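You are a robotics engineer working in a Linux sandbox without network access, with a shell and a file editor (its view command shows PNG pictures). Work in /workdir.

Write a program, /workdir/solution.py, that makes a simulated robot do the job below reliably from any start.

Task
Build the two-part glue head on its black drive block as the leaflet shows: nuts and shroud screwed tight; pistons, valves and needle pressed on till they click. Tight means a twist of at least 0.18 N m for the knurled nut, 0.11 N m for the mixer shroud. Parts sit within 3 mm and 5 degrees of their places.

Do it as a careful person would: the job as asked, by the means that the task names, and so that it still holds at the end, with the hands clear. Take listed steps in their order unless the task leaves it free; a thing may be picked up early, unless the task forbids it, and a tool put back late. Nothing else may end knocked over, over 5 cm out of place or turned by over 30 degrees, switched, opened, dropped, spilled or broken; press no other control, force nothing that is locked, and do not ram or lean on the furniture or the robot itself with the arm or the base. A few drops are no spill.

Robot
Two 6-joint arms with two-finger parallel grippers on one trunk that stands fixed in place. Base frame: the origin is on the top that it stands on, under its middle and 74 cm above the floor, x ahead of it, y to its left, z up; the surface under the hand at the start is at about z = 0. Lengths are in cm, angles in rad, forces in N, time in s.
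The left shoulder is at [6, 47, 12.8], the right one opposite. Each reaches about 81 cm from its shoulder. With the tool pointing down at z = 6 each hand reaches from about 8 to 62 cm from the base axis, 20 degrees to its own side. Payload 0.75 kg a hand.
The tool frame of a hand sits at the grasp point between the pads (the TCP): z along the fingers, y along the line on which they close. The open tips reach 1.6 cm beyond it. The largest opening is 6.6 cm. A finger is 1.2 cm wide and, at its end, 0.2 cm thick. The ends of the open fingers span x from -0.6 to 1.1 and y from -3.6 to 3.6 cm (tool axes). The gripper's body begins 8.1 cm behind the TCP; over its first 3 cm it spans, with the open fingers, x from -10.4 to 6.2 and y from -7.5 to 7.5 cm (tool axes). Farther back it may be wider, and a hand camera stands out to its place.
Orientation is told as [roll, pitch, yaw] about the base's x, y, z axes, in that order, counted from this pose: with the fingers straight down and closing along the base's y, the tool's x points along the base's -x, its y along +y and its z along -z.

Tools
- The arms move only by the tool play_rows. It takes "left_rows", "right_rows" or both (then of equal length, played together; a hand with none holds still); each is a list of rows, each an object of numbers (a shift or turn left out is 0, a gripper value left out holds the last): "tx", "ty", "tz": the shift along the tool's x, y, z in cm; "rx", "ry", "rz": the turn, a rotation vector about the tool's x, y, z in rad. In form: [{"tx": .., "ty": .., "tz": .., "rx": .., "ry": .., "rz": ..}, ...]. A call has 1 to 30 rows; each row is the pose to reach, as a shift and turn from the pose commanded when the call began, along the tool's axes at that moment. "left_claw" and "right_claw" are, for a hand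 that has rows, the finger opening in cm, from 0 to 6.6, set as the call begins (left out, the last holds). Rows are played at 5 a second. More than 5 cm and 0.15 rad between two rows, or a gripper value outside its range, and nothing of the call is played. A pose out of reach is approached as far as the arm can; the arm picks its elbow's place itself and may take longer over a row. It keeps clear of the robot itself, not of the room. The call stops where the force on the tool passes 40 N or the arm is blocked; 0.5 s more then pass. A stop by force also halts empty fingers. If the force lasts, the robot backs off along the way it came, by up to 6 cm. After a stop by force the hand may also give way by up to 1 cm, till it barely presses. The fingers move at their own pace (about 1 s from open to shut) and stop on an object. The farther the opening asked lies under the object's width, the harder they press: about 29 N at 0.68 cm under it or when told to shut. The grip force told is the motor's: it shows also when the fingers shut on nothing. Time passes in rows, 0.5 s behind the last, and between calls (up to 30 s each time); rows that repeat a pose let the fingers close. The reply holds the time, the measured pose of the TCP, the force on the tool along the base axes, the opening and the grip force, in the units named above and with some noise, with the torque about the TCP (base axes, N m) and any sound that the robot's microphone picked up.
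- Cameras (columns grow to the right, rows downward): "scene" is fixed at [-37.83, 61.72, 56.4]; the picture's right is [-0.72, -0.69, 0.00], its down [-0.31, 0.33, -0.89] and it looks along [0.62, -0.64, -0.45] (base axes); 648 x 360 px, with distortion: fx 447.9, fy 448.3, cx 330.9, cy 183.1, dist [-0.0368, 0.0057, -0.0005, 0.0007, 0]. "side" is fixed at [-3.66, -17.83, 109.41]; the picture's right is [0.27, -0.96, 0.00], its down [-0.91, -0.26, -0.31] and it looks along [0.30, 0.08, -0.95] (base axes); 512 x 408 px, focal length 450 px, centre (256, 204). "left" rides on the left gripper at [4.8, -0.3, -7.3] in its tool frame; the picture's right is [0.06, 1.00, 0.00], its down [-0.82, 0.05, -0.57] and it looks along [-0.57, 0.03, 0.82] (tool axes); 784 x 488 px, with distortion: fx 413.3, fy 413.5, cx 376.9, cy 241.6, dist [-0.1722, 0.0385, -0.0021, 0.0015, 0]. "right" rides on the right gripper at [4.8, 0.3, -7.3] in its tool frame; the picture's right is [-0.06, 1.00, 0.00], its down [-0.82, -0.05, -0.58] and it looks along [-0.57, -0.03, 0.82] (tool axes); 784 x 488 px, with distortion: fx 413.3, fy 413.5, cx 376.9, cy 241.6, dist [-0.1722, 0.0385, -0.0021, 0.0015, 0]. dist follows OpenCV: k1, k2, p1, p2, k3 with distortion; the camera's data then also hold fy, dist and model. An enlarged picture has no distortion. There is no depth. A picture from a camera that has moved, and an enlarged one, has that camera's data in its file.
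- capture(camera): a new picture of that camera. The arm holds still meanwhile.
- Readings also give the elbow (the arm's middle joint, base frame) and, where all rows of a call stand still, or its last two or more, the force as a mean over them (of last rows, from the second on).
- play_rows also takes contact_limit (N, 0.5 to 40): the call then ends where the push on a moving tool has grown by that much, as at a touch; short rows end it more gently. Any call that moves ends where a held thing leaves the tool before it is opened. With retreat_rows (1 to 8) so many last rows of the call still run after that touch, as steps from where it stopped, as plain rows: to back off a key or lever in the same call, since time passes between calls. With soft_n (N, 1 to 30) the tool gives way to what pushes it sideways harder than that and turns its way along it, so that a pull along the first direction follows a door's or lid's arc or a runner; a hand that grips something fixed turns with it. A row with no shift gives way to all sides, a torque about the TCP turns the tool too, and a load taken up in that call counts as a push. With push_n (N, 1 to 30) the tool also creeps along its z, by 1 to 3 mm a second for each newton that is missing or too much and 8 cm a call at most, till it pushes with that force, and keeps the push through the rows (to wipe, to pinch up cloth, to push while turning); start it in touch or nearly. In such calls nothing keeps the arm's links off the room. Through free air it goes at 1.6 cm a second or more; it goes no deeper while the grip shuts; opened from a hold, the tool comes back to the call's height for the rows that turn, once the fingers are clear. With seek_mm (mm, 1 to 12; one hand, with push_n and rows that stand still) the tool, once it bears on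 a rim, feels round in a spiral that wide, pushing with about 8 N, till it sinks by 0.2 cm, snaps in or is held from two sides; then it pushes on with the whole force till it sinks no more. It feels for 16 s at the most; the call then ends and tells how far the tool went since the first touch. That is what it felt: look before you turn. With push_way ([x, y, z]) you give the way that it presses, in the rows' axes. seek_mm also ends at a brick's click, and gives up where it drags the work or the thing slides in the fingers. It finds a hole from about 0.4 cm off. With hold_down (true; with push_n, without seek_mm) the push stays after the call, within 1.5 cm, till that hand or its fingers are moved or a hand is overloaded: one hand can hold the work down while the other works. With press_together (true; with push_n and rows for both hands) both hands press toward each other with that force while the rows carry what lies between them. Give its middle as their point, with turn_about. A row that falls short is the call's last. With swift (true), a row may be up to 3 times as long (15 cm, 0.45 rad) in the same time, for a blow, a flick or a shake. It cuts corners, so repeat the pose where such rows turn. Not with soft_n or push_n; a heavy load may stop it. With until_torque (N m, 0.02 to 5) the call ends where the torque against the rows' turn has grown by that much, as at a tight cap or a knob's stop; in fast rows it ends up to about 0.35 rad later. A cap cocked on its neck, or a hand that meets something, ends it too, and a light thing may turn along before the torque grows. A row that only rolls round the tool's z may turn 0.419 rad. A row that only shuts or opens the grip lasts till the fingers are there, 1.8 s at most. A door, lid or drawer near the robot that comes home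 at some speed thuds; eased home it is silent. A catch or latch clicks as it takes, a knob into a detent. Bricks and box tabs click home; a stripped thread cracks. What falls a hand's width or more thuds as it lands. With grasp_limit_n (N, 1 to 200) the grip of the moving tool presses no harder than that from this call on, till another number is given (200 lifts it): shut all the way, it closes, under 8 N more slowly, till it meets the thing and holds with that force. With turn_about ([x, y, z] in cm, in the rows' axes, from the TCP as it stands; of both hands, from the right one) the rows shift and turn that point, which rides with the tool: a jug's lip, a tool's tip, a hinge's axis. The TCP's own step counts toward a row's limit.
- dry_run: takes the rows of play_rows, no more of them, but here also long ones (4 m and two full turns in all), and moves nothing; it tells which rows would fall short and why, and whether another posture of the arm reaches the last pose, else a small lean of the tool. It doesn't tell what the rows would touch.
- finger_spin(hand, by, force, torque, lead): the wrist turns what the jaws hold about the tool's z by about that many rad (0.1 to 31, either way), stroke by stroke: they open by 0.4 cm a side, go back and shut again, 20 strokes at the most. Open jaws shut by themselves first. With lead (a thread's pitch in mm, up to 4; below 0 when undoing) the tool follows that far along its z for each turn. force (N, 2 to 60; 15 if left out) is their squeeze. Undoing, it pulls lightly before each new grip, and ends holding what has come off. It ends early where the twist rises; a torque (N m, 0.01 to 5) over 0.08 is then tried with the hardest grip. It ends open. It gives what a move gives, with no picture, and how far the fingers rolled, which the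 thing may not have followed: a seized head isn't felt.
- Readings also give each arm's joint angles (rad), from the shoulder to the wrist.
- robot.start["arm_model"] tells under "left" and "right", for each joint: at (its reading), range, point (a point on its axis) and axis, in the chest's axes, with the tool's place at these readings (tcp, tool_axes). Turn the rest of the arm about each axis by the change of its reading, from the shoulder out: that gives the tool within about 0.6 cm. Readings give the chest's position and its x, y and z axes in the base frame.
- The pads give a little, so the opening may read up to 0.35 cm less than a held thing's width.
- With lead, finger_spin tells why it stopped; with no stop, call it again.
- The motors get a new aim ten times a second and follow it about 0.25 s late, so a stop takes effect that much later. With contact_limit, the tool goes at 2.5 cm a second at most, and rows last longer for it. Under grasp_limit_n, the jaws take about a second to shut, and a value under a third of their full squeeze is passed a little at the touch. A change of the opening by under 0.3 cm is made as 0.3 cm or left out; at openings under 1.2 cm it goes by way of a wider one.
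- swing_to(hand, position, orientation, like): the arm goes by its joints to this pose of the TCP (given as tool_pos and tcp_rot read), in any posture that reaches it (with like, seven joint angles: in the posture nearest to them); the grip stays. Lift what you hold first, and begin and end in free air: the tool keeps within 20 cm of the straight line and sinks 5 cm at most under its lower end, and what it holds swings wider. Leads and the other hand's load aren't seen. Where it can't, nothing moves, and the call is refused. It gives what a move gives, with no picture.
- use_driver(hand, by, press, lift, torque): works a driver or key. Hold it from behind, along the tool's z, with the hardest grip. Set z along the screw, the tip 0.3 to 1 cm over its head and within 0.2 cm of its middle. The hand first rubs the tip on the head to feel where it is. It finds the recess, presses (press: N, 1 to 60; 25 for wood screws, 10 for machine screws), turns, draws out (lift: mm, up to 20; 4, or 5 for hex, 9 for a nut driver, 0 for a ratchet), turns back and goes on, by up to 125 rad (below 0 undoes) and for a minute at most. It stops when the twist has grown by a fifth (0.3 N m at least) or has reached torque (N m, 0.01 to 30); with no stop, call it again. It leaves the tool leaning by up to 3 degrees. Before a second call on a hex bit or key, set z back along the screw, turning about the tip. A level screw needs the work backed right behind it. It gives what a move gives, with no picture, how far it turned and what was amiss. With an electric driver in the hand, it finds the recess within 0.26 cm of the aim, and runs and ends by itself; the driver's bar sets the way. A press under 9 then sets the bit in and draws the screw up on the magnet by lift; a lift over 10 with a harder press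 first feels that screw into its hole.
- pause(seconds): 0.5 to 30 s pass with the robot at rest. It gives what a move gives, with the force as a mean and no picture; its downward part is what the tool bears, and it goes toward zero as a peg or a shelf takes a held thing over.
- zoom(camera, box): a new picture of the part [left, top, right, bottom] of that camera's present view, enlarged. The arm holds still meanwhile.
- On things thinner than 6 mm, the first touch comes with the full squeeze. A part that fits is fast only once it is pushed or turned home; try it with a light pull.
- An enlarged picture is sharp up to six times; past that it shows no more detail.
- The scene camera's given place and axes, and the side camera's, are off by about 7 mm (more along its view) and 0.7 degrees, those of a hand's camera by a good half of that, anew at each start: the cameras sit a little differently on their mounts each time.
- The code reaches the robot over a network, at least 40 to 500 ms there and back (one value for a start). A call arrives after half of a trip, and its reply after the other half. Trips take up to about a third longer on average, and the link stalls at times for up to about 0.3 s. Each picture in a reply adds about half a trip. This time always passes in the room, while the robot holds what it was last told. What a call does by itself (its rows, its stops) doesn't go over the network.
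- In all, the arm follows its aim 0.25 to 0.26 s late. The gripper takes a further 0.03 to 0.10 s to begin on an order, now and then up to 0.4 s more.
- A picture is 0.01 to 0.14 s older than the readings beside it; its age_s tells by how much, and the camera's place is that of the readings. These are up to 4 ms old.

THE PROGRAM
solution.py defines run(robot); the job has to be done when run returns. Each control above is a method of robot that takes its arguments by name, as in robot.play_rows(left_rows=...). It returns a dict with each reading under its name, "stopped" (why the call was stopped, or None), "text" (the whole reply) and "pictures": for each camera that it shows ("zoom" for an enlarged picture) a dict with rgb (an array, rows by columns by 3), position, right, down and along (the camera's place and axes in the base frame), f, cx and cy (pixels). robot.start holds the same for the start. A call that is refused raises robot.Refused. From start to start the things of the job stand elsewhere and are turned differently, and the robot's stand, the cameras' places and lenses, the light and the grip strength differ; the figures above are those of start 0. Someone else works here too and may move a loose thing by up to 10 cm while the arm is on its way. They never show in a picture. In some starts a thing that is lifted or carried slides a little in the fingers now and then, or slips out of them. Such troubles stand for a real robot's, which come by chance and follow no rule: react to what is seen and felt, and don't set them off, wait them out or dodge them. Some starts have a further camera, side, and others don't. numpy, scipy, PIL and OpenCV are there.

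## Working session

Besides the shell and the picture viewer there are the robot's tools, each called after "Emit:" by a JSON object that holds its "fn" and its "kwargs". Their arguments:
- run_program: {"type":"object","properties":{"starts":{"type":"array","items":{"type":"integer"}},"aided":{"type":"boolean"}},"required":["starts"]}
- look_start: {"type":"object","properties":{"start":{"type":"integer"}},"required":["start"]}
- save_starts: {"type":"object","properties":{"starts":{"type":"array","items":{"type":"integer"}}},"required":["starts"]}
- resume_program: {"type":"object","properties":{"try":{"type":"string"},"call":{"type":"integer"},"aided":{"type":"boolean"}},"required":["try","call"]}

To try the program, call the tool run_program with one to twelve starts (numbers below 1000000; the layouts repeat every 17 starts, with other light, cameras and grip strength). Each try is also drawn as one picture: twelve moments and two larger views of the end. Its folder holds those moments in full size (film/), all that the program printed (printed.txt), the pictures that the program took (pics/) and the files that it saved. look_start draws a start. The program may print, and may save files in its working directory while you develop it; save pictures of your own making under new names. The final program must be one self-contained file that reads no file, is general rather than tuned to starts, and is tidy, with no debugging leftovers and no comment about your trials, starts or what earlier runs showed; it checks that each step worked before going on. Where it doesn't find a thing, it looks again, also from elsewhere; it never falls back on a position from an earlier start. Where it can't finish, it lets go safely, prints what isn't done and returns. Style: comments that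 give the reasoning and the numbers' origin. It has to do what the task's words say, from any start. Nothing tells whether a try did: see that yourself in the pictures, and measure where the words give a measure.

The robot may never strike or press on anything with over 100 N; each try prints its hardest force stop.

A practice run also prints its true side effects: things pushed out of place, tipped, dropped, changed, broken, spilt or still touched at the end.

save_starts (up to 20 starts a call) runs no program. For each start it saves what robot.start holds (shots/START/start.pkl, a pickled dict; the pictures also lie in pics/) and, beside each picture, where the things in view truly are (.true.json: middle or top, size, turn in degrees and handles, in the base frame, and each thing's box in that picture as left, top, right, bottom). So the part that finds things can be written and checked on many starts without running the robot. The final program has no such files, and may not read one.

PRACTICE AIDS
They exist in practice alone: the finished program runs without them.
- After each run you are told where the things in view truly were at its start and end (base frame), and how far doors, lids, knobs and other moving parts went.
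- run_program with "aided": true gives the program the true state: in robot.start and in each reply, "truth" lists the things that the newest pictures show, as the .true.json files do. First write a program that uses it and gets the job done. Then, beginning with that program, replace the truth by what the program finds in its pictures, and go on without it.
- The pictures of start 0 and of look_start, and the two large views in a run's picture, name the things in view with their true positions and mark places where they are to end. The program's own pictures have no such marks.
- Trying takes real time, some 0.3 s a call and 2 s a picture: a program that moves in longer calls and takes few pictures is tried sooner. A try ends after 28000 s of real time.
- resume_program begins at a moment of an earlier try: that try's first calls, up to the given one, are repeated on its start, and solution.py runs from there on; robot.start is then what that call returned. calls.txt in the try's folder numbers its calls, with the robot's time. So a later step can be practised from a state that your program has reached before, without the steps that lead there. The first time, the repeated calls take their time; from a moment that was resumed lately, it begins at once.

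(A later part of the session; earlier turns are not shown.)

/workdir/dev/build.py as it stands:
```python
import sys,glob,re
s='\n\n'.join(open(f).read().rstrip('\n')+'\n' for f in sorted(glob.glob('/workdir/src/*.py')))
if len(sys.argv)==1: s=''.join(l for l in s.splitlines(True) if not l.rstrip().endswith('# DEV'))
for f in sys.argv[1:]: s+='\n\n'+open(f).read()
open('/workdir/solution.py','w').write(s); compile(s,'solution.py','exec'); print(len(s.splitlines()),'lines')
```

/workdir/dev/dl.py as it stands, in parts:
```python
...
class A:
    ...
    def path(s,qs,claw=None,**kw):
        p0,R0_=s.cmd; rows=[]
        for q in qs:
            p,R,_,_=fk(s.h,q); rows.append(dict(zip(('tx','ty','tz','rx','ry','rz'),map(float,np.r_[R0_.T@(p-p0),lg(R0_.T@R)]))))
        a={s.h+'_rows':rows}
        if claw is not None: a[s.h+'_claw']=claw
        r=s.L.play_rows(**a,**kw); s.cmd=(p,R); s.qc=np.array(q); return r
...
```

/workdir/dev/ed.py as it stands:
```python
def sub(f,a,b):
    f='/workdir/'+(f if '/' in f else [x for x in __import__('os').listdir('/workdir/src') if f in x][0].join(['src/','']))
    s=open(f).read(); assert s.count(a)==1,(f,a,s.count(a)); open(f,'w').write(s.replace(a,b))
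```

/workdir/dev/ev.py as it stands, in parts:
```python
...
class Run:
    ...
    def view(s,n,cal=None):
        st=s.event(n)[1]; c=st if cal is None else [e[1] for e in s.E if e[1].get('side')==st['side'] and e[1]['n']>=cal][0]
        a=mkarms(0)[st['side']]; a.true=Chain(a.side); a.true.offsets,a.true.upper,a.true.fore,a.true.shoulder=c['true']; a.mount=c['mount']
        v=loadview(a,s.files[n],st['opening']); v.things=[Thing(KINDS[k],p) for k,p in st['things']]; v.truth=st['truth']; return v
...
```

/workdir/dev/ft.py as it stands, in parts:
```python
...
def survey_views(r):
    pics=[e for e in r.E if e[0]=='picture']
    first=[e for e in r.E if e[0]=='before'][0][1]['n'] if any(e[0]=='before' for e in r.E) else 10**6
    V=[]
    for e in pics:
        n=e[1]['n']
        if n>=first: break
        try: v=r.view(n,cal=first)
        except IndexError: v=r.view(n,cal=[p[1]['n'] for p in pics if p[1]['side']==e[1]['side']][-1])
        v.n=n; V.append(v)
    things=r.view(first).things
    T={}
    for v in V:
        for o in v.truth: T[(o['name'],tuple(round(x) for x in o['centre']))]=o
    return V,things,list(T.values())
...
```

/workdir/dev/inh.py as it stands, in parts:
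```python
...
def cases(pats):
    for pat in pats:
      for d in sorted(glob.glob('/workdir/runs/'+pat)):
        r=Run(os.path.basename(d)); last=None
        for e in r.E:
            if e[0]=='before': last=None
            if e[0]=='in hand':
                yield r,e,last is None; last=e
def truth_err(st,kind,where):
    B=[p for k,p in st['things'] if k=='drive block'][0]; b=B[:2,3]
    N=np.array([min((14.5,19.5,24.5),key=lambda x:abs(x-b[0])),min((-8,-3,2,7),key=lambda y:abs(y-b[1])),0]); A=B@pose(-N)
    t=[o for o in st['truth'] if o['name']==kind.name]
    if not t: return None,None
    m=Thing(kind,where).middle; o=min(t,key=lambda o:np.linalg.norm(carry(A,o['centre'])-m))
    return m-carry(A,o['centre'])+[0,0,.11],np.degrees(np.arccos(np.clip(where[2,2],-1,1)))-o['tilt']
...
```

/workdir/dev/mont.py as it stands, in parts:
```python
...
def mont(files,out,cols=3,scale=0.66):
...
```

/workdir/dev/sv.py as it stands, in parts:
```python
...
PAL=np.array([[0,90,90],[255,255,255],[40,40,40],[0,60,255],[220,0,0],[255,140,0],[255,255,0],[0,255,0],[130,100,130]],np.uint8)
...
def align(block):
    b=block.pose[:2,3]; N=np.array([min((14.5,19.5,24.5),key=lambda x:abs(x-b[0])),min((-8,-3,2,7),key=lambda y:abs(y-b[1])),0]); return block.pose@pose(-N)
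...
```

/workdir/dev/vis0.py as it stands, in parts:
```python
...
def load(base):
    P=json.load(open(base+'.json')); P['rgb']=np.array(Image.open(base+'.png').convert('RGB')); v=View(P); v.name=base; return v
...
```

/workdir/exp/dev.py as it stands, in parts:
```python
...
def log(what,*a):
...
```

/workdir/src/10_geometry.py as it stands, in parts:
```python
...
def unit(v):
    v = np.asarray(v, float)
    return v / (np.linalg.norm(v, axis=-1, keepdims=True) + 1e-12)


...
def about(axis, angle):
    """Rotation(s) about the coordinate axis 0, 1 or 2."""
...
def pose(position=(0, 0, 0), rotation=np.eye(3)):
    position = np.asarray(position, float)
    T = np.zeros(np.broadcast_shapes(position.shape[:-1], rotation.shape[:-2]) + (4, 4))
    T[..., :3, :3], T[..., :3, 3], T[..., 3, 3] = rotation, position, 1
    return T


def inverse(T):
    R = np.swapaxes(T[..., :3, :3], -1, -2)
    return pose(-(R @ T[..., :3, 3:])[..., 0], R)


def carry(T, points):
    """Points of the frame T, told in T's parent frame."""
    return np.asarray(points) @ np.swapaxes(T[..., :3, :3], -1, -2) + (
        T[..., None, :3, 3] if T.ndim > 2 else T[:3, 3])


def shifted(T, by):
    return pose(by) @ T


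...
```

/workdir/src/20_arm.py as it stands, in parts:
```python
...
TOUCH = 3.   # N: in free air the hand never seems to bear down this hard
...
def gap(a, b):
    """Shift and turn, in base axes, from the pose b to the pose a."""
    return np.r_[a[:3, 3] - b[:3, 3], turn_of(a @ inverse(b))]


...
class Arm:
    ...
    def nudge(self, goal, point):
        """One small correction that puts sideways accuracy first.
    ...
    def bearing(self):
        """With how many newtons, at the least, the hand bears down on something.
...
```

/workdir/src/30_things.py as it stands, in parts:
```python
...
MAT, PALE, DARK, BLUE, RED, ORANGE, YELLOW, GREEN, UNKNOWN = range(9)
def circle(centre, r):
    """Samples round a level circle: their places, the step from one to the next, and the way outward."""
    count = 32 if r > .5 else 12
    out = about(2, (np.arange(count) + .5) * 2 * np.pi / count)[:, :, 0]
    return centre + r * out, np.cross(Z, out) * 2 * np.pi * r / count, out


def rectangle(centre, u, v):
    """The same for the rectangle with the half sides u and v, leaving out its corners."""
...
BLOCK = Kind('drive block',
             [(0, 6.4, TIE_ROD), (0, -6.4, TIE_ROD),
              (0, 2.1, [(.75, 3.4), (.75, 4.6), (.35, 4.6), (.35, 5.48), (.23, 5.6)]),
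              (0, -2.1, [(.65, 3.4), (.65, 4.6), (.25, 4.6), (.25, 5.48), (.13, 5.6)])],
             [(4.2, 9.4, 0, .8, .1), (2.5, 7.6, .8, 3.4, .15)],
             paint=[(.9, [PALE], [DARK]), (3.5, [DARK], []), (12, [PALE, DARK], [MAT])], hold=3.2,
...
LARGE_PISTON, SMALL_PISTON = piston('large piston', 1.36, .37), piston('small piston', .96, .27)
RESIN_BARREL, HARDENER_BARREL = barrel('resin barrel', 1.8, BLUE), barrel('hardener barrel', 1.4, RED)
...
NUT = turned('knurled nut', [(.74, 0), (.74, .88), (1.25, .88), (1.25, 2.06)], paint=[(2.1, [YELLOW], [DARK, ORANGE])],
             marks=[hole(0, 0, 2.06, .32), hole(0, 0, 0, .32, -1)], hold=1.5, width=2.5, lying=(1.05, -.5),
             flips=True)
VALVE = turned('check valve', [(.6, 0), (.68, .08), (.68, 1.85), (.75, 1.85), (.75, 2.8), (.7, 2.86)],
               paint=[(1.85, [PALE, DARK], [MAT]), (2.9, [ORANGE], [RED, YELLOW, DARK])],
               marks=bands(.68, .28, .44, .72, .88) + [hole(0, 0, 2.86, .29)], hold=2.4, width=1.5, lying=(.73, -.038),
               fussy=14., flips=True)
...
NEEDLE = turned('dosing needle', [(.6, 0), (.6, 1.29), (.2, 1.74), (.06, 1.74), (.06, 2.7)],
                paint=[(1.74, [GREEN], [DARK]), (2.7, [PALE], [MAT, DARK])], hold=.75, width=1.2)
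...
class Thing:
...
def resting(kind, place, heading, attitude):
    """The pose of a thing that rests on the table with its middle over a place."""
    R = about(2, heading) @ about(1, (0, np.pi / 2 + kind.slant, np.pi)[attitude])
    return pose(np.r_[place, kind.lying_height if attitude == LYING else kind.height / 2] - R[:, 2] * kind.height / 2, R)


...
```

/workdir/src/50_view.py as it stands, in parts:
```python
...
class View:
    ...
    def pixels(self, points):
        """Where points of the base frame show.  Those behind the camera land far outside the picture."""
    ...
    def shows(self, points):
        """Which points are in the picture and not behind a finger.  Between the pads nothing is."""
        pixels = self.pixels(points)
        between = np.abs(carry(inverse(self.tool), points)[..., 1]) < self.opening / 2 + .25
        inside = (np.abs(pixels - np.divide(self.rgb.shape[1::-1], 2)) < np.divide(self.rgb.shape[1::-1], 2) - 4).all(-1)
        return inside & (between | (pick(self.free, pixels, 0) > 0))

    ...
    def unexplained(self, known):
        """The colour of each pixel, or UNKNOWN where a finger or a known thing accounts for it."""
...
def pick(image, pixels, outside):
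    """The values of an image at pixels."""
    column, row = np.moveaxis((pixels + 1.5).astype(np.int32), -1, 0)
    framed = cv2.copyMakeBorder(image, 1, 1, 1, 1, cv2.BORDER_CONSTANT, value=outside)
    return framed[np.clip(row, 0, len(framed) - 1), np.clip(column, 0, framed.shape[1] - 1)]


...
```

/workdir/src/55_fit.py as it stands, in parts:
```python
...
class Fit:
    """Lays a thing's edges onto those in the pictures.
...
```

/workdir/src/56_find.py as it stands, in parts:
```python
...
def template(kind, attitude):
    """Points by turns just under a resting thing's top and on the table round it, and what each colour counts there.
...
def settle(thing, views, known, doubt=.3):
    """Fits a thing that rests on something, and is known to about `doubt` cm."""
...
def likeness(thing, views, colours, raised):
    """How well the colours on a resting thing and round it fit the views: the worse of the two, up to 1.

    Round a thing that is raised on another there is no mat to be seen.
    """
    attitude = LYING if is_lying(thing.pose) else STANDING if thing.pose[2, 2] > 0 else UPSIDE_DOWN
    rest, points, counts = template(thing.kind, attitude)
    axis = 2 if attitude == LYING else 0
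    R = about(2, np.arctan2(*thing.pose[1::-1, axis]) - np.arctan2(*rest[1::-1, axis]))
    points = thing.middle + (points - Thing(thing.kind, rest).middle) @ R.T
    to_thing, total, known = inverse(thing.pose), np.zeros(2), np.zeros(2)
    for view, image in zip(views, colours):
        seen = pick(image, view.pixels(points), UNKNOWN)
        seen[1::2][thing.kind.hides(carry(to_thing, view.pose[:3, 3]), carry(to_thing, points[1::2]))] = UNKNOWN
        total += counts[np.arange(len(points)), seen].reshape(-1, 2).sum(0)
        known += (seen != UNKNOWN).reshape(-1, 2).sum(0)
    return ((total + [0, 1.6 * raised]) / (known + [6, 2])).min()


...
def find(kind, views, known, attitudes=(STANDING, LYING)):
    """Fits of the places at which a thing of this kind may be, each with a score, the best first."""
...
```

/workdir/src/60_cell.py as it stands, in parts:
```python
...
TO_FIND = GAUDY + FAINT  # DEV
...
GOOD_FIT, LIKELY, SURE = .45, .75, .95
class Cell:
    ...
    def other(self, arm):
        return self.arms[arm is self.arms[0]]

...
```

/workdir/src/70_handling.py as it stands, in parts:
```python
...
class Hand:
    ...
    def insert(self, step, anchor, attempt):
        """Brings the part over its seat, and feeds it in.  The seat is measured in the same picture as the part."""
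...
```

```bash
cd /workdir; python3 - <<'EOF'
import sys; sys.path.insert(0,'/workdir/dev')
from ed import sub
sub('30_things','[(.86, 0), (.86, 1.02), (.52, 1.64), (.52, 5.78), (.44, 5.92), (.27, 5.92), (.27, 6.7)]','[(.86, 0), (.86, 1.12), (.52, 1.54), (.52, 5.9), (.47, 6), (.28, 6), (.28, 6.68)]')
EOF
python3 dev/build.py exp/dev.py; cat > dev/inb2.py <<'EOF'
from inh import *
H={'now':[.25,.05,.3,.02,.03,.02],'z.15':[.2,.05,.15,.02,.03,.02],'z.08':[.15,.05,.08,.015,.02,.015],'z.04':[.12,.04,.04,.015,.02,.015]}
rows=[]
for r,e,first in cases(['031_*','029_start[125689]*']):
    if not first: continue
    k=KINDS[e[2]['kind']]; v=r.view(e[1]['n'])
    def foot(P):
        a,t=truth_err(e[1],k,P); return a,t
    p,pt=truth_err(e[1],k,e[2]['prior'])
    if p is None or abs(pt)>90 or e[2]['prior'][2,2]<.9: continue
    an=[x for x in r.E if x[0]=='anchor' and x[1]['n']==e[1]['n']]
    if not an: continue
    ae,_=truth_err(e[1],KINDS[an[0][2]['kind']],an[0][2]['pose'])
    if ae is None: ae=an[0][2]['pose'][:3,3]-an[0][2]['prior'][:3,3]
    else: ae=ae-[0,0,.11]
    row=dict(run=r.d[-11:],n=e[1]['n'],kind=k.name,prior=(p-ae,pt,0))
    for h,play in H.items():
        f=Fit(Thing(k,e[2]['prior']),[v],e[2]['frame'],play,starts=32); a,t=truth_err(e[1],k,f.pose); row[h]=(a-ae,t,f.quality)
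    rows.append(row)
pickle.dump(rows,open('/tmp/inb2.pkl','wb'))
for kind in sorted({r['kind'] for r in rows}):
    S=[r for r in rows if r['kind']==kind]
    print(kind[:12].ljust(12),len(S),' | '.join('%s %.2f/%.2f z%.2f~%.2f q%.2f'%(h,np.mean([np.hypot(*r[h][0][:2]) for r in S]),np.max([np.hypot(*r[h][0][:2]) for r in S]),np.mean([r[h][0][2] for r in S]),np.std([r[h][0][2] for r in S]),np.min([r[h][2] for r in S])) for h in ['prior',*H]))
EOF
cd dev; ls ../runs/029_*/events.pkl | wc -l; OMP_NUM_THREADS=1 timeout 570 python3 inb2.py
```

```text
2084 lines
12
check valve  28 prior 0.09/0.21 z0.17~0.10 q0.00 | now 0.04/0.09 z0.15~0.06 q0.59 | z.15 0.04/0.09 z0.16~0.06 q0.59 | z.08 0.04/0.09 z0.16~0.06 q0.59 | z.04 0.05/0.10 z0.16~0.07 q0.58
dosing needl 13 prior 0.10/0.15 z0.14~0.08 q0.00 | now 0.09/0.14 z0.21~0.04 q0.57 | z.15 0.09/0.13 z0.20~0.04 q0.58 | z.08 0.08/0.13 z0.18~0.04 q0.58 | z.04 0.09/0.14 z0.16~0.06 q0.57
hardener bar 14 prior 0.06/0.09 z-0.08~0.08 q0.00 | now 0.06/0.10 z-0.10~0.05 q0.55 | z.15 0.06/0.09 z-0.10~0.05 q0.55 | z.08 0.05/0.09 z-0.10~0.05 q0.55 | z.04 0.05/0.09 z-0.10~0.05 q0.55
knurled nut  27 prior 0.07/0.19 z-0.16~0.10 q0.00 | now 0.07/0.15 z-0.14~0.08 q0.59 | z.15 0.07/0.15 z-0.14~0.08 q0.57 | z.08 0.07/0.14 z-0.14~0.08 q0.57 | z.04 0.07/0.14 z-0.15~0.08 q0.57
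large piston 19 prior 0.11/0.24 z0.03~0.14 q0.00 | now 0.05/0.15 z0.01~0.07 q0.48 | z.15 0.05/0.14 z0.02~0.07 q0.48 | z.08 0.05/0.18 z0.02~0.05 q0.46 | z.04 0.07/0.23 z0.04~0.11 q0.39
manifold     14 prior 0.07/0.13 z0.00~0.16 q0.00 | now 0.06/0.11 z-0.07~0.05 q0.44 | z.15 0.06/0.11 z-0.06~0.05 q0.44 | z.08 0.06/0.11 z-0.06~0.05 q0.44 | z.04 0.06/0.13 z-0.05~0.07 q0.44
mixer shroud 13 prior 0.07/0.14 z0.06~0.14 q0.00 | now 0.07/0.13 z-0.06~0.06 q0.46 | z.15 0.07/0.13 z-0.06~0.06 q0.46 | z.08 0.07/0.14 z-0.05~0.06 q0.45 | z.04 0.07/0.14 z-0.03~0.07 q0.44
mixer tube   13 prior 0.08/0.18 z-0.04~0.09 q0.00 | now 0.08/0.18 z-0.18~0.13 q0.24 | z.15 0.08/0.15 z-0.16~0.10 q0.24 | z.08 0.06/0.11 z-0.12~0.07 q0.24 | z.04 0.06/0.10 z-0.07~0.07 q0.24
resin barrel 14 prior 0.12/0.30 z-0.03~0.12 q0.00 | now 0.11/0.21 z-0.06~0.07 q0.53 | z.15 0.11/0.22 z-0.07~0.07 q0.53 | z.08 0.11/0.22 z-0.06~0.07 q0.53 | z.04 0.11/0.23 z-0.06~0.07 q0.53
small piston 14 prior 0.08/0.15 z0.03~0.08 q0.00 | now 0.06/0.14 z0.03~0.06 q0.60 | z.15 0.06/0.13 z0.03~0.06 q0.60 | z.08 0.06/0.11 z0.03~0.06 q0.60 | z.04 0.06/0.09 z0.03~0.06 q0.60
```

```bash
cd /workdir; cat > dev/inb3.py <<'EOF'
from inh import *
H={'rig':([.15,.05,.1,.015,.02,.015],32),'far':([.4,.05,.5,.015,.02,.015],96),'swi':([.3,.05,.4,.015,.2,.015],128)}
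rows=[]; rng=np.random.default_rng(1)
for r,e,first in cases(['031_*']):
    if not first: continue
    k=KINDS[e[2]['kind']]; v=r.view(e[1]['n']); F=e[2]['frame']
    p,pt=truth_err(e[1],k,e[2]['prior'])
    if p is None or abs(pt)>4 or e[2]['prior'][2,2]<.9 or np.linalg.norm(p)>.35: continue
    ref=Fit(Thing(k,e[2]['prior']),[v],F,H['rig'][0],starts=32).pose
    endon=abs(unit(Thing(k,ref).middle-v.pose[:3,3])@ref[:3,2])
    for case in 'none','slide','swivel':
        D={'none':np.eye(4),'slide':pose(Z*.4),'swivel':F@pose(rotation=about(1,.17*rng.choice([-1,1])))@inverse(F)}[case]
        row=dict(kind=k.name,case=case,endon=endon)
        for h,(play,st) in H.items():
            f=Fit(Thing(k,D@e[2]['prior']),[v],D@F,play,starts=st); g=gap(f.pose,ref); row[h]=(f.quality,np.hypot(*g[:2]),abs(g[2]),np.degrees(np.hypot(*g[3:5])))
        rows.append(row)
pickle.dump(rows,open('/tmp/inb3.pkl','wb'))
EOF
cd dev; OMP_NUM_THREADS=1 timeout 570 python3 inb3.py; cat > /tmp/an.py <<'EOF'
import pickle,numpy as np
R=pickle.load(open('/tmp/inb3.pkl','rb'))
for m1,m2,eo in (.06,.12,.92),(.04,.06,.92),(.04,.06,1),(.03,.04,1),(.05,.05,1),(.05,.08,1):
    s=''
    for case in 'none','slide','swivel':
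        bad=[]
        S=[r for r in R if r['case']==case]
        for r in S:
            f=r['rig']
            if r['far'][0]>f[0]+m1: f=r['far']
            if r['endon']<eo and r['swi'][0]>f[0]+m2: f=r['swi']
            if f[1]>.12 or f[2]>.25 or f[3]>4: bad.append(r['kind'][:3])
        s+=' %s %d/%d %s'%(case,len(bad),len(S),''.join('%s%d '%(k,bad.count(k)) for k in sorted(set(bad))))
    print(m1,m2,eo,s)
EOF
python3 /tmp/an.py
```

```text
0.06 0.12 0.92  none 0/129  slide 3/129 mix3  swivel 69/129 che19 dos3 har5 knu10 lar7 man1 mix13 res6 sma5 
0.04 0.06 0.92  none 0/129  slide 4/129 mix4  swivel 61/129 che17 har5 knu8 lar7 man1 mix12 res6 sma5 
0.04 0.06 1  none 0/129  slide 4/129 mix4  swivel 31/129 che12 knu1 lar4 man1 mix8 res2 sma3 
0.03 0.04 1  none 0/129  slide 4/129 mix4  swivel 24/129 che10 knu1 lar3 man1 mix7 res1 sma1 
0.05 0.05 1  none 0/129  slide 4/129 mix4  swivel 29/129 che12 knu1 lar4 man1 mix8 res1 sma2 
0.05 0.08 1  none 0/129  slide 4/129 mix4  swivel 37/129 che13 har1 knu3 lar5 man1 mix8 res3 sma3 
```

```bash
cd /workdir; cat > /tmp/an.py <<'EOF'
import pickle,numpy as np
R=pickle.load(open('/tmp/inb3.pkl','rb'))
for i in range(0,len(R),3):
    n,s,w=R[i:i+3]
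    if w['kind'][:3] in('che','lar') and not w['swi'][0]>max(w['rig'][0],w['far'][0])+.04: print(w['kind'][:3],'%.2f'%w['endon'],'ref %.2f'%n['rig'][0],*[np.round(w[h],2) for h in('rig','far','swi')])
print(np.percentile([r['swi'][0]-r['rig'][0] for r in R if r['case']=='none'],[50,90,97,100]),np.percentile([r['far'][0]-r['rig'][0] for r in R if r['case']=='none'],[50,90,97,100]))
EOF
python3 /tmp/an.py
```

```text
lar 0.97 ref 0.62 [0.61 0.06 0.01 2.82] [0.61 0.07 0.01 2.86] [0.62 0.02 0.01 0.79]
che 0.95 ref 0.64 [0.61 0.57 0.24 9.74] [ 0.67  0.72  0.47 10.71] [ 0.68  0.8   0.46 12.36]
che 0.95 ref 0.58 [0.64 0.56 0.2  9.85] [ 0.62  0.65  0.34 10.37] [ 0.63  0.79  0.33 13.17]
che 0.99 ref 0.69 [0.72 0.46 0.03 9.33] [0.71 0.53 0.25 9.76] [0.73 0.36 0.17 6.84]
che 0.99 ref 0.65 [0.64 0.47 0.07 9.35] [0.67 0.51 0.18 9.52] [ 0.68  0.68  0.13 13.32]
lar 0.90 ref 0.70 [0.6  0.17 0.07 6.21] [0.55 0.16 0.03 8.08] [0.6  0.15 0.08 5.18]
che 0.02 ref 0.74 [0.71 0.18 0.04 5.64] [0.71 0.18 0.04 5.69] [0.75 0.06 0.02 2.29]
lar 0.90 ref 0.59 [ 0.43  0.19  0.36 10.97] [ 0.44  0.2   0.38 10.98] [0.39 0.17 0.06 7.62]
che 0.95 ref 0.62 [0.6  0.55 0.18 9.56] [ 0.65  0.74  0.47 10.86] [ 0.66  0.85  0.48 12.97]
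che 0.98 ref 0.65 [0.65 0.44 0.04 8.89] [0.66 0.46 0.07 9.06] [0.65 0.33 0.07 6.49]
che 0.95 ref 0.54 [0.59 0.58 0.25 9.79] [ 0.63  0.7   0.42 10.61] [ 0.64  0.88  0.43 14.09]
lar 0.89 ref 0.67 [0.53 0.17 0.07 6.62] [0.48 0.18 0.04 8.62] [0.55 0.16 0.08 5.74]
che 0.99 ref 0.66 [0.65 0.46 0.02 9.27] [0.66 0.47 0.07 9.34] [0.66 0.44 0.07 8.74]
che 0.99 ref 0.63 [0.67 0.44 0.   9.11] [0.64 0.46 0.07 9.24] [0.65 0.26 0.07 5.11]
[4.10664866e-05 1.12207929e-02 1.93900119e-02 3.92325974e-02] [0.00032241 0.00868482 0.01903561 0.0329564 ]
```

```bash
cd /workdir; cat > /tmp/e2.py <<'EOF'
import sys; sys.path.insert(0,'/workdir/dev')
from ed import sub
sub('70_handling','''        fit = Fit(part, [view], pinch, [.25, .05, .3, .02, .03, .02], starts=64)
        # A large slide or swivel needs clear evidence.  Seen end on, a swivel doesn't show at all.
        end_on = abs(unit(part.middle - view.pose[:3, 3]) @ part.pose[:3, 2]) > .92
        for swivel, margin in (.02, .06), (.02 if end_on else .3, .12):
            if fit.quality < GOOD_FIT + .1:
                wide = Fit(part, [view], pinch, [.5, .06, .7, .02, swivel, .02], starts=160)
                fit = wide if wide.quality > fit.quality + margin else fit
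''','''        fit = Fit(part, [view], pinch, [.15, .05, .1, .015, .02, .015], starts=32)
        for play in [.4, .05, .55, .015, .02, .015], [.35, .05, .45, .015, .22, .015]:
            wide = Fit(part, [view], pinch, play, starts=128)
            if wide.quality > fit.quality + .045:   # more than the added freedom gains by chance
                fit = wide
''')
sub('20_arm','''        for left in (.35, .12, .04, 0, 0, 0, 0):
            miss = self.miss(goal, point)
            log('creep', self, miss)  # DEV
            if np.hypot(*miss[:2]) < within and -miss[2] < .1 + within or self.bearing() > TOUCH:
                break
            self.nudge(shifted(goal, Z * np.clip(-miss[2] - .1, 0, left)), point)
''','''        for tried in range(9):
            miss = self.miss(goal, point)
            log('creep', self, miss)  # DEV
            within += .02 * (tried > 3)   # each step scatters by up to a millimetre of its own
            if np.hypot(*miss[:2]) < within and -miss[2] < .1 + within or self.bearing() > TOUCH:
                break
            self.nudge(shifted(goal, Z * np.clip(-miss[2] - .1, 0, .35 / 3 ** tried)), point)
''')
sub('30_things','''    def balls(self):''','''    def coat(self, height):
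        """Its colours at a height, and those that it may also show there."""
        return next((list(own), list(allowed)) for top, own, allowed in self.paint if height <= top)

    def balls(self):''')
sub('56_find','''        _, own, allowed = next(coat for coat in kind.paint if height <= coat[0])
        row[:UNKNOWN], row[list(allowed)], row[own] = -1, .3, 1
''','''        own, allowed = kind.coat(height)
        row[:UNKNOWN], row[allowed], row[own] = -1, .3, 1
''')
sub('56_find','own = next(coat for coat in kind.paint if kind.hold <= coat[0])[1]','own = kind.coat(kind.hold)[0]')
sub('50_view','''        for thing in known:
            covered = np.zeros_like(colours)
            for centre, half, r in thing.kind.prisms:
                rim = circle(centre, r + .15)[0] if r else rectangle(centre, X * (half[0] + .3), Y * (half[1] + .3))[0]
                points = carry(thing.pose, np.linspace(rim - Z * half[2], rim + Z * half[2], 2 + int(half[2] / 2)))
                points = points[(points - self.pose[:3, 3]) @ self.pose[:3, 2] > 1]
                if len(points):
                    cv2.fillConvexPoly(covered, cv2.convexHull(self.pixels(points).astype(np.int32)), 1)
            own = np.zeros(UNKNOWN + 1, bool)
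            own[[PALE, DARK] + [colour for _, *colours in thing.kind.paint for colour in [*colours[0], *colours[1]]]] = True
            colours[(covered > 0) & own[colours]] = UNKNOWN
        return colours
''','''        for thing in known:
            expected = np.zeros_like(colours)   # one bit for each colour
            every = [PALE, DARK] + [colour for _, own, allowed in thing.kind.paint for colour in (*own, *allowed)]
            for centre, (hx, hy, hz), r in thing.kind.prisms:
                rim = circle(centre, r + .15)[0] if r else rectangle(centre, X * (hx + .3), Y * (hy + .3))[0]
                patches = [(np.linspace(rim - Z * hz, rim + Z * hz, 2 + int(hz / 2)), every)]
                if not r and hx > 1:   # a flat top shows its own coat only, so a part that lies on it stands out
                    top = rectangle(centre + Z * hz, X * (hx - .2), Y * (hy - .2))[0]
                    patches.append((top, sum(thing.kind.coat(centre[2]), [])))
                for points, shown in patches:
                    points = carry(thing.pose, points)
                    points = points[(points - self.pose[:3, 3]) @ self.pose[:3, 2] > 1]
                    if len(points):
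                        cv2.fillConvexPoly(expected, cv2.convexHull(self.pixels(points).astype(np.int32)),
                                           sum(1 << colour for colour in set(shown)))
            colours[expected >> colours & 1 > 0] = UNKNOWN
        return colours
''')
sub('60_cell','''            clear = rivals and rivals[0].score > SURE and np.ptp(places, axis=0).max() < 2
''','''            clear = rivals and len(views) > 1 and rivals[0].score > SURE and np.ptp(places, axis=0).max() < 2
''')
sub('56_find','''            log('FLIPPED', fit.quality, other.quality)  # DEV
            return other
    return fit
''','''            log('FLIPPED', fit.quality, other.quality)  # DEV
            fit = other
    if fit.quality < GOOD_FIT:   # it may lean on something
        leaning = Fit(Thing(part.kind, fit.pose), [view], pose(part.middle), [.3, .3, .3, .2, .2, .2], known, 128)
        if leaning.quality > max(GOOD_FIT + .05, fit.quality + .1):
            log('LEANING', fit.quality, leaning.quality)  # DEV
            fit = leaning
    return fit
''')
EOF
python3 /tmp/e2.py; python3 dev/build.py exp/dev.py; cat > /tmp/v.py <<'EOF'
import sys; sys.path.insert(0,'/workdir/dev')
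from ev import *
r=Run('031_start19'); ns=[e[1]['n'] for e in r.E if e[0]=='picture' and 136<e[1]['n']<150]; print(ns)
V=[r.view(n) for n in ns]; known=[t for t in V[0].things if t.kind is not LARGE_PISTON]
for m in 2,3,4:
  for f in find(LARGE_PISTON,V[2:m+1],known,[0,1,2])[:3]: print(m,Thing(LARGE_PISTON,f.pose).middle,f.pose[2,2].round(2),'c %.2f q %.2f s %.2f'%(f.colour,f.quality,f.score))
mont([PAL[v.unexplained(known)] for v in V[2:4]]+[v.rgb for v in V[2:4]],'/tmp/a.png',2,.7)
EOF
OMP_NUM_THREADS=1 python3 /tmp/v.py
```

```text
2097 lines
[137, 139, 141, 143, 145, 147, 149]
2 [19.83  2.79  4.78] 0.01 c 0.80 q 0.79 s 1.19
2 [19.9   2.67  4.73] 0.01 c 0.80 q 0.79 s 1.19
2 [19.81  2.81  4.21] 1.0 c -0.10 q 0.40 s 0.35
3 [19.85  2.79  4.75] 0.01 c 0.80 q 0.81 s 1.21
3 [19.9   2.67  4.69] 0.01 c 0.80 q 0.79 s 1.19
3 [19.9   2.71  4.21] 1.0 c -0.10 q 0.36 s 0.31
4 [19.9   2.65  4.63] 0.02 c -0.28 q 0.80 s 0.66
4 [19.85  2.76  4.68] 0.01 c -0.40 q 0.82 s 0.62
4 [19.8   2.87  4.22] 1.0 c -0.55 q 0.37 s 0.10
```

View /tmp/a.png

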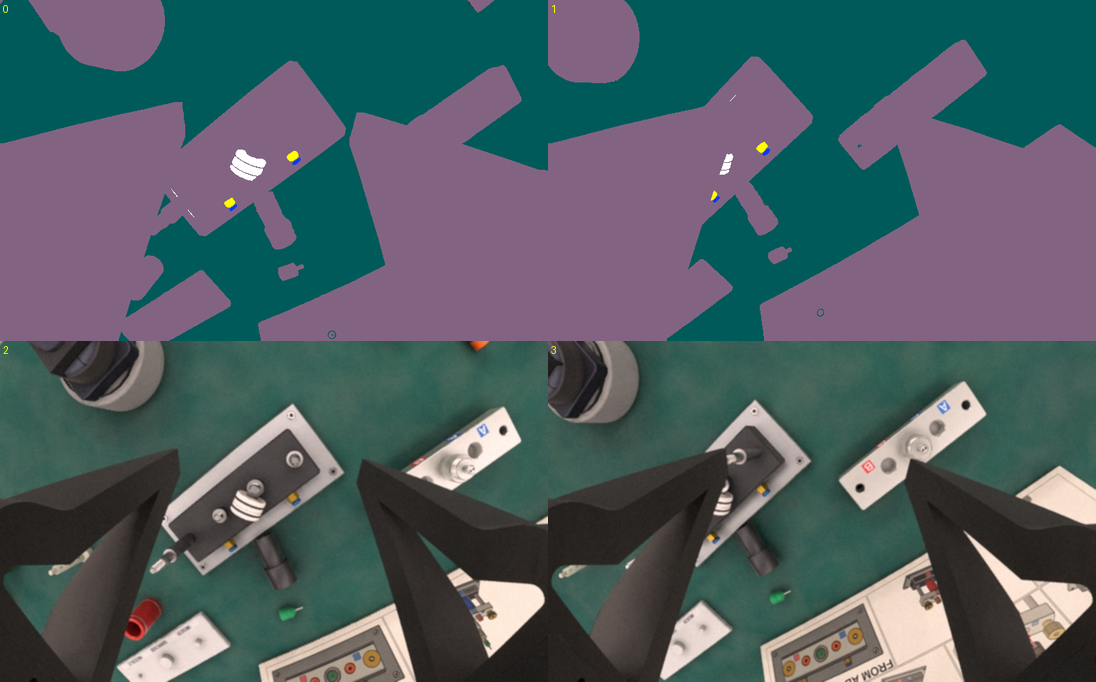

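```bash
cd /workdir; python3 - <<'EOF'
import sys; sys.path.insert(0,'/workdir/dev')
from ed import sub
sub('56_find','return ((total + [0, 1.6 * raised]) / (known + [6, 2])).min()','return ((total + [0, 6.4 * raised]) / (known + [6, 2 + 6 * raised])).min()')
sub('dev/ft.py','''else 10**6
''','''else pics[-1][1]['n']
''')
EOF
python3 dev/build.py exp/dev.py; cd dev; (OMP_NUM_THREADS=1 timeout 500 python3 ft.py '031_start28 031_start33 031_start19 031_start25 031_start22' > /tmp/ft1.txt 2>&1 &); OMP_NUM_THREADS=1 timeout 500 python3 ft.py '031_start30 031_start31 031_start32 031_start26 031_start27' > /tmp/ft2.txt 2>&1; sleep 20; cat /tmp/ft1.txt /tmp/ft2.txt
```

```text
2097 lines
031_start19 15 mani 1.48/0.80 barr 1.06/0.49 barr 1.09/0.50 nut 1.20/0.55 valv 0.93/0.29 shro 0.84/0.55 lar 1.12/0.55 tube 1.13/0.76 sma 1.10/0.01 need 1.08/0.32
031_start22 15 mani 1.47/0.67 barr 1.09/0.57 barr 1.16/0.61 nut 1.11/0.48 valv 1.03/0.28 shro 0.93/0.56 lar 1.04/0.49 tube 1.16/0.54 sma 1.12/0.42 need 1.15/0.27
031_start25 15 mani 1.50/0.67 barr 1.08/0.49 barr 0.00/0.60! nut 1.08/0.55 valv 0.98/0.30 shro 0.98/0.45 lar 1.10/0.53 tube 1.18/0.64 sma 1.07/0.00 need 1.03/0.42
031_start28 15 mani 1.41/0.70 barr 1.02/-0.26 barr 1.19/0.65 nut 1.17/0.40 valv 0.00/0.39! shro 1.00/0.41 lar 1.02/0.51 tube 0.82/0.60 sma 1.14/0.56 need 1.02/0.49
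031_start33 15 mani 1.35/0.68 barr 1.04/0.20 barr 0.00/0.80! nut 0.00/0.49! valv 0.96/0.29 shro 0.84/0.61 lar 1.10/0.75 tube 1.16/0.79 sma 1.17/0.07 need 0.00/0.42!
031_start26 15 mani 1.45/0.69 barr 1.08/0.58 barr 1.13/0.43 nut 1.12/0.55 valv 0.92/0.11 shro 0.95/0.67 lar 1.07/0.48 tube 1.07/0.52 sma 1.08/0.11 need 1.09/0.31
031_start27 15 mani 1.55/0.81 barr 1.12/0.58 barr 1.15/0.46 nut 0.00/0.52! valv 1.06/0.38 shro 0.94/0.54 lar 1.18/0.65 tube 1.13/0.78 sma 1.12/0.38 need 1.19/0.47
031_start30 15 mani 1.30/0.68 barr 1.04/-0.17 barr 1.05/0.23 nut 1.12/0.62 valv 0.95/0.49 shro 0.91/0.38 lar 1.10/0.62 tube 1.16/0.75 sma 1.13/0.63 need 1.08/0.16
031_start31 15 mani 1.51/0.80 barr 1.06/0.00 barr 1.03/0.44 nut 0.00/0.51! valv 0.90/0.22 shro 0.88/0.53 lar 1.05/0.35 tube 1.08/0.76 sma 1.02/0.58 need 0.99/0.32
031_start32 15 mani 1.46/0.81 barr 1.07/0.52 barr 1.10/0.51 nut 1.15/0.41 valv 0.90/0.05 shro 0.93/0.37 lar 1.07/0.42 tube 1.17/0.65 sma 1.13/0.45 need 1.06/0.35
```

```bash
cd /workdir; cat > /tmp/v.py <<'EOF'
import sys; sys.path.insert(0,'/workdir/dev')
from ft import *
for name in '031_start33','031_start25','031_start28':
    r=Run(name); V,things,T=survey_views(r); print(name,[(o['name'],o['centre']) for o in T if sum(p['name']==o['name'] for p in T)>1+(o['name'] in('check valve','knurled nut'))])
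print([(o['name'],o['centre'],o['tilt']) for o in T if 'valve' in o['name']]); print([(t.kind.name,t.middle) for t in things if t.kind is VALVE])
A=align([t for t in things if t.kind is BLOCK][0]); V=[v for v in V if v.pose[2,3]>28][:15]
known=[t for t in things if t.kind is not VALVE]
for f in find(VALVE,V,known)[:5]: print(Thing(VALVE,f.pose).middle,f.pose[2,2].round(2),'c %.2f q %.2f s %.2f'%(f.colour,f.quality,f.score))
ims=[]
for o in T:
    if 'valve' in o['name']:
        c=carry(A,o['centre']); print(c)
        for v in V:
            if v.shows(c[None])[0] and len(ims)<32:
                x,y=v.pixels(c).astype(int); 
                if min(x,y)>30 and x<750 and y<455: ims+=[cv2.resize(i[y-30:y+30,x-30:x+30],(150,150),interpolation=0) for i in(v.rgb,PAL[v.unexplained(known)])]
mont(ims,'/tmp/a.png',8,1)
EOF
OMP_NUM_THREADS=1 python3 /tmp/v.py
```

```text
031_start33 [('push fitting', [57.1, -50.3, 1.8]), ('push fitting', [57.1, -55.4, 1.8]), ('parts box', [61.7, 38.3, 2.3]), ('parts box', [62.1, 49.8, 2.3]), ('push fitting', [57.1, -45.3, 1.8]), ('push fitting', [60.8, -44.8, 1.8])]
031_start25 [('push fitting', [57.1, -45.3, 1.8]), ('push fitting', [57.1, -50.3, 1.8]), ('push fitting', [57.1, -55.4, 1.8]), ('parts box', [61.7, 38.3, 2.3]), ('parts box', [62.1, 49.8, 2.3])]
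031_start28 [('push fitting', [52.1, -45.3, 1.8]), ('push fitting', [52.1, -50.3, 1.8]), ('push fitting', [52.1, -55.4, 1.8]), ('parts box', [56.7, 38.3, 2.3]), ('parts box', [57.1, 49.8, 2.3]), ('push fitting', [55.8, -54.9, 1.8])]
[('check valve', [12.8, 8.5, 0.7], 88), ('check valve', [21.6, -20.0, 0.7], 88)]
[('check valve', array([12.42,  8.25,  0.6 ]))]
[12.44  8.27  0.62] 0.08 c 0.82 q 0.58 s 0.99
[12.44  8.27  0.63] 0.08 c 0.82 q 0.58 s 0.99
[12.58  8.48  0.72] 0.03 c 0.74 q 0.45 s 0.82
[12.23  8.1   0.62] 0.04 c 0.78 q 0.36 s 0.75
[ 20.55 -16.84   1.39] 1.0 c 0.43 q 0.17 s 0.39
[12.45  8.3   0.7 ]
[ 21.33 -20.18   0.7 ]
```

View /tmp/a.png

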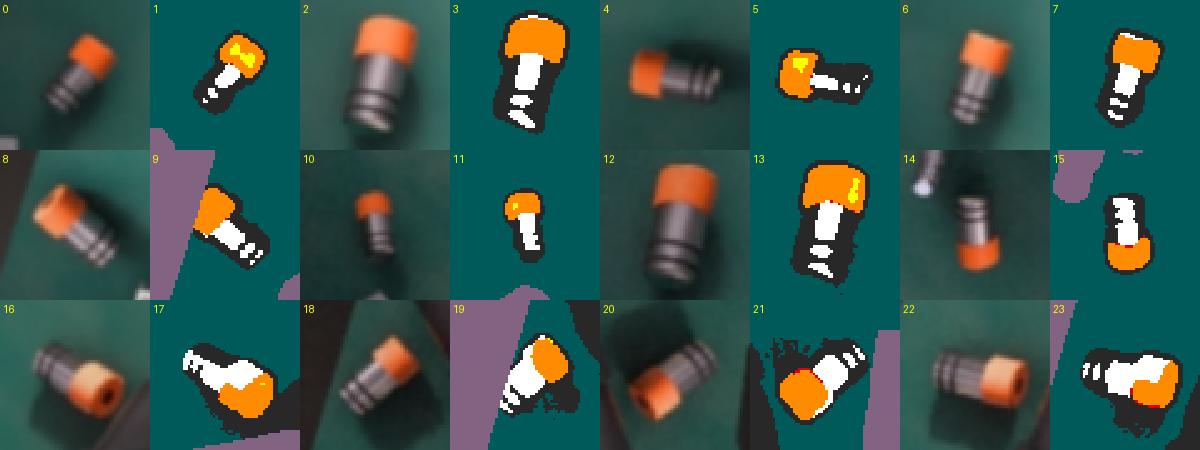

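```bash
cd /workdir; cat > /tmp/v.py <<'EOF'
import sys; sys.path.insert(0,'/workdir/dev')
from ft import *
for name,k,keep in ('031_start28',VALVE,1),('031_start33',HARDENER_BARREL,0),('031_start33',NEEDLE,0),('031_start25',HARDENER_BARREL,0),('031_start27',NUT,1):
    r=Run(name); V,things,T=survey_views(r)
    A=align([t for t in things if t.kind is BLOCK][0]); V=[v for v in V if v.pose[2,3]>28][:15]
    known=[t for t in things if t.kind not in TO_FIND[TO_FIND.index(k):]]+[t for t in things if t.kind is k][:keep]
    print(name,k.name,[carry(A,o['centre']) for o in T if o['name']==k.name],[t.middle for t in things if t.kind is k])
    for f in find(k,V,known)[:2]: print('   ',Thing(k,f.pose).middle,f.pose[2,2].round(2),'c %.2f q %.2f s %.2f'%(f.colour,f.quality,f.score))
EOF
OMP_NUM_THREADS=1 python3 /tmp/v.py
```

```text
031_start28 check valve [array([12.45,  8.3 ,  0.7 ]), array([ 21.33, -20.18,   0.7 ])] [array([12.42,  8.25,  0.6 ])]
    [12.44  8.27  0.62] 0.08 c 0.00 q 0.59 s 0.59
    [12.57  8.61  0.61] 0.1 c 0.31 q 0.38 s 0.54
031_start33 hardener barrel [array([ 16.27, -31.58,   2.5 ])] [array([ 16.23, -31.41,   2.47])]
    [ 16.26 -30.72   2.47] 1.0 c 0.89 q 0.48 s 0.93
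    [ 16.24 -32.34   1.64] 0.08 c 0.86 q 0.48 s 0.91
031_start33 dosing needle [array([ 36.6 , -18.09,   0.8 ])] [array([ 36.49, -17.98,   0.76])]
    [ 37.82 -17.92   0.63] -0.1 c 0.89 q 0.45 s 0.90
    [ 37.82 -17.88   0.64] -0.1 c 0.86 q 0.46 s 0.89
031_start25 hardener barrel [array([ 41.57, -33.24,   2.5 ])] [array([ 41.49, -33.08,   2.47])]
    [ 40.56 -30.57   2.47] 1.0 c 0.65 q 0.27 s 0.60
    [ 42.2  -32.82   1.45] 0.0 c 0.39 q 0.32 s 0.51
031_start27 knurled nut [array([ 6.81, 31.84,  1.1 ]), array([ 14.94, -27.79,   1.1 ])] [array([ 15.03, -27.72,   1.03]), array([ 6.83, 31.71,  1.03])]
    [ 6.82 31.71  1.01] 1.0 c 0.88 q 0.80 s 1.24
    [ 6.46 31.83  1.15] 0.54 c 0.92 q 0.46 s 0.92
```

```bash
cd /workdir; cat > /tmp/v.py <<'EOF'
import sys; sys.path.insert(0,'/workdir/dev')
from ft import *
ims=[]
for name,k,i in ('031_start28',VALVE,1),('031_start33',HARDENER_BARREL,0),('031_start33',NEEDLE,0),('031_start25',HARDENER_BARREL,0):
    r=Run(name); V,things,T=survey_views(r); allV=V
    A=align([t for t in things if t.kind is BLOCK][0]); print(name,len(V),[(v.n,v.arm.side[0],int(v.pose[2,3])) for v in V]); V=[v for v in V if v.pose[2,3]>28][:15]
    known=[t for t in things if t.kind not in TO_FIND[TO_FIND.index(k):]]
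    c=[carry(A,o['centre']) for o in T if o['name']==k.name][i]; row=[]
    for v in V:
        x,y=v.pixels(c).astype(int)
        if v.shows(c[None])[0] and len(row)<8 and min(x,y)>40 and x<740 and y<445: row+=[cv2.resize(i[y-40:y+40,x-40:x+40],(150,150),interpolation=0) for i in(v.rgb,PAL[v.unexplained(known)])]
    ims+=row+[np.zeros((150,150,3),np.uint8)]*(8-len(row))
mont(ims,'/tmp/a.png',8,1)
EOF
OMP_NUM_THREADS=1 python3 /tmp/v.py | cut -c1-420; grep "find hard\|find dos" runs/031_start{33,25}/log.txt | cut -c1-150
```

```text
031_start28 41 [(3, 'l', 40), (5, 'l', 29), (7, 'l', 30), (9, 'l', 27), (11, 'l', 27), (13, 'l', 27), (15, 'l', 27), (17, 'l', 35), (19, 'l', 34), (21, 'l', 35), (23, 'l', 35), (25, 'l', 35), (27, 'l', 38), (30, 'r', 40), (32, 'r', 27), (34, 'r', 27), (36, 'r', 30), (38, 'r', 26), (40, 'r', 28), (42, 'r', 26), (44, 'r', 34), (46, 'r', 34), (48, 'r', 33), (50, 'r', 32), (52, 'r', 32), (54, 'r', 37), (56, 'r', 29), (58
031_start33 32 [(3, 'l', 41), (5, 'l', 28), (7, 'l', 28), (9, 'l', 27), (11, 'l', 27), (13, 'l', 27), (15, 'l', 28), (17, 'l', 38), (19, 'l', 34), (21, 'l', 35), (23, 'l', 36), (25, 'l', 35), (27, 'l', 38), (30, 'r', 40), (32, 'r', 28), (34, 'r', 28), (36, 'r', 28), (38, 'r', 24), (40, 'r', 24), (42, 'r', 29), (44, 'r', 33), (46, 'r', 34), (48, 'r', 33), (50, 'r', 36), (52, 'r', 35), (54, 'r', 37), (56, 'r', 31), (58
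031_start33 32 [(3, 'l', 41), (5, 'l', 28), (7, 'l', 28), (9, 'l', 27), (11, 'l', 27), (13, 'l', 27), (15, 'l', 28), (17, 'l', 38), (19, 'l', 34), (21, 'l', 35), (23, 'l', 36), (25, 'l', 35), (27, 'l', 38), (30, 'r', 40), (32, 'r', 28), (34, 'r', 28), (36, 'r', 28), (38, 'r', 24), (40, 'r', 24), (42, 'r', 29), (44, 'r', 33), (46, 'r', 34), (48, 'r', 33), (50, 'r', 36), (52, 'r', 35), (54, 'r', 37), (56, 'r', 31), (58
031_start25 38 [(3, 'l', 39), (5, 'l', 26), (7, 'l', 27), (9, 'l', 26), (11, 'l', 27), (13, 'l', 27), (15, 'l', 27), (17, 'l', 35), (19, 'l', 33), (21, 'l', 36), (23, 'l', 35), (25, 'l', 35), (27, 'l', 38), (30, 'r', 42), (32, 'r', 30), (34, 'r', 28), (36, 'r', 27), (38, 'r', 29), (40, 'r', 23), (42, 'r', 26), (44, 'r', 34), (46, 'r', 34), (48, 'r', 33), (50, 'r', 32), (52, 'r', 32), (54, 'r', 37), (57, 'l', 34), (60
runs/031_start33/log.txt:54 find hardener barrel [ 16.25 -31.52] z1.0 c0.78 q0.63 s1.02; [ 15.73 -32.44] z0.1 c0.44 q0.27 s0.49
runs/031_start33/log.txt:67 find dosing needle [ 36.53 -17.99] z0.1 c0.85 q0.65 s1.07; [ 37.84 -17.86] z-0.2 c0.84 q0.44 s0.86
runs/031_start25/log.txt:75 find hardener barrel [ 41.61 -33.05] z1.0 c0.88 q0.73 s1.17; [ 41.45 -32.29] z1.0 c0.79 q0.33 s0.72
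runs/031_start25/log.txt:86 find dosing needle [ 5.66 -7.94] z0.0 c0.89 q0.61 s1.06; [ 5.66 -7.93] z0.0 c0.87 q0.61 s1.05
runs/031_start25/log.txt:571 find dosing needle 
runs/031_start25/log.txt:573 find dosing needle [38.04  0.11] z-0.0 c0.79 q0.80 s1.19; [38.45 -0.95] z-0.0 c0.84 q0.41 s0.83
```

View /tmp/a.png

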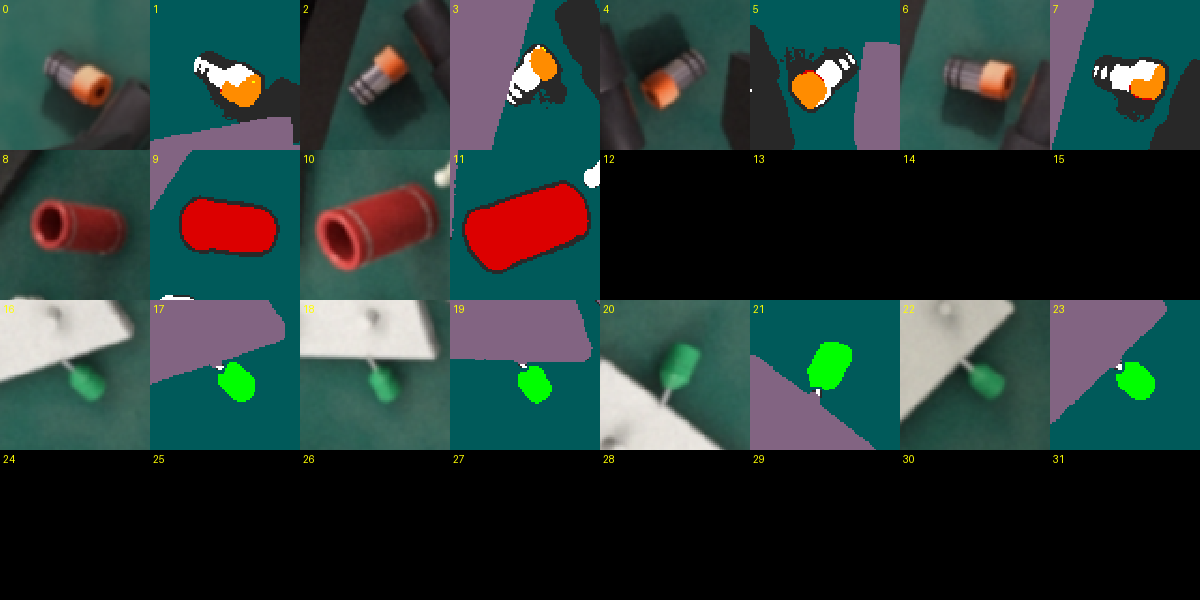

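```bash
cd /workdir; sed -i 's/V=\[v for v in V if v.pose\[2,3\]>28\]\[:15\]/V=[v for v in V if v.pose[2,3]>31.5][:16]/' dev/ft.py; cat > /tmp/v.py <<'EOF'
import sys; sys.path.insert(0,'/workdir/dev')
from ft import *
r=Run('031_start28'); V,things,T=survey_views(r); k=VALVE
A=align([t for t in things if t.kind is BLOCK][0]); V=[v for v in V if v.n>=17 and not 28<v.n<44 and v.n<=56]
known=[t for t in things if t.kind not in TO_FIND[TO_FIND.index(k):]]+[t for t in things if t.kind is k]
o=[o for o in T if o['name']==k.name][1]; c=carry(A,o['centre'])
fits=[settle(Thing(k,resting(k,c[:2],h,1)),V,known) for h in np.arange(0,6.28,.4)]; f=max(fits,key=lambda f:f.quality); print(f.quality,Thing(k,f.pose).middle)
col=[v.unexplained(known) for v in V]; print(likeness(Thing(k,f.pose),V,col,False))
rest,pts,counts=template(k,1); P=carry(f.pose@inverse(rest),pts)
for v,im in zip(V,col):
    s=pick(im,v.pixels(P),UNKNOWN)
    if (s!=UNKNOWN).any(): print(v.n,v.arm.side[0],''.join(map(str,s[::2])),''.join(map(str,s[1::2])),counts[np.arange(64),s].reshape(-1,2).sum(0))
for f in find(k,V,known)[:3]: print('   ',Thing(k,f.pose).middle,f.pose[2,2].round(2),'c %.2f q %.2f s %.2f'%(f.colour,f.quality,f.score))
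EOF
OMP_NUM_THREADS=1 python3 /tmp/v.py
```

```text
0.7196516107125863 [ 21.36 -20.16   0.61]
0.5422077674370307
19 l 28885888588885888888588588888588 28288222088282222888828882202282 [ 4.3 -2.8]
46 r 52525521515555211251511521515515 00200020020010200200020002000200 [28.  19.6]
48 r 52525121121555111151511521111511 00200200220200220220000002000000 [24. 19.]
50 r 12515121121155212111122521111111 00000202200500020002000005000000 [14.  21.5]
52 r 81888888888888188888888828888888 88808288008888828000888808888888 [3.  6.4]
54 r 52515111115555111151511521115515 00000225000220025000200000202020 [30.  16.3]
    [ 21.36 -20.16   0.61] 0.04 c 0.54 q 0.72 s 0.99
    [ 21.37 -20.16   0.62] 0.04 c 0.54 q 0.72 s 0.99
    [ 21.36 -20.16   0.61] 0.04 c 0.53 q 0.72 s 0.99
```

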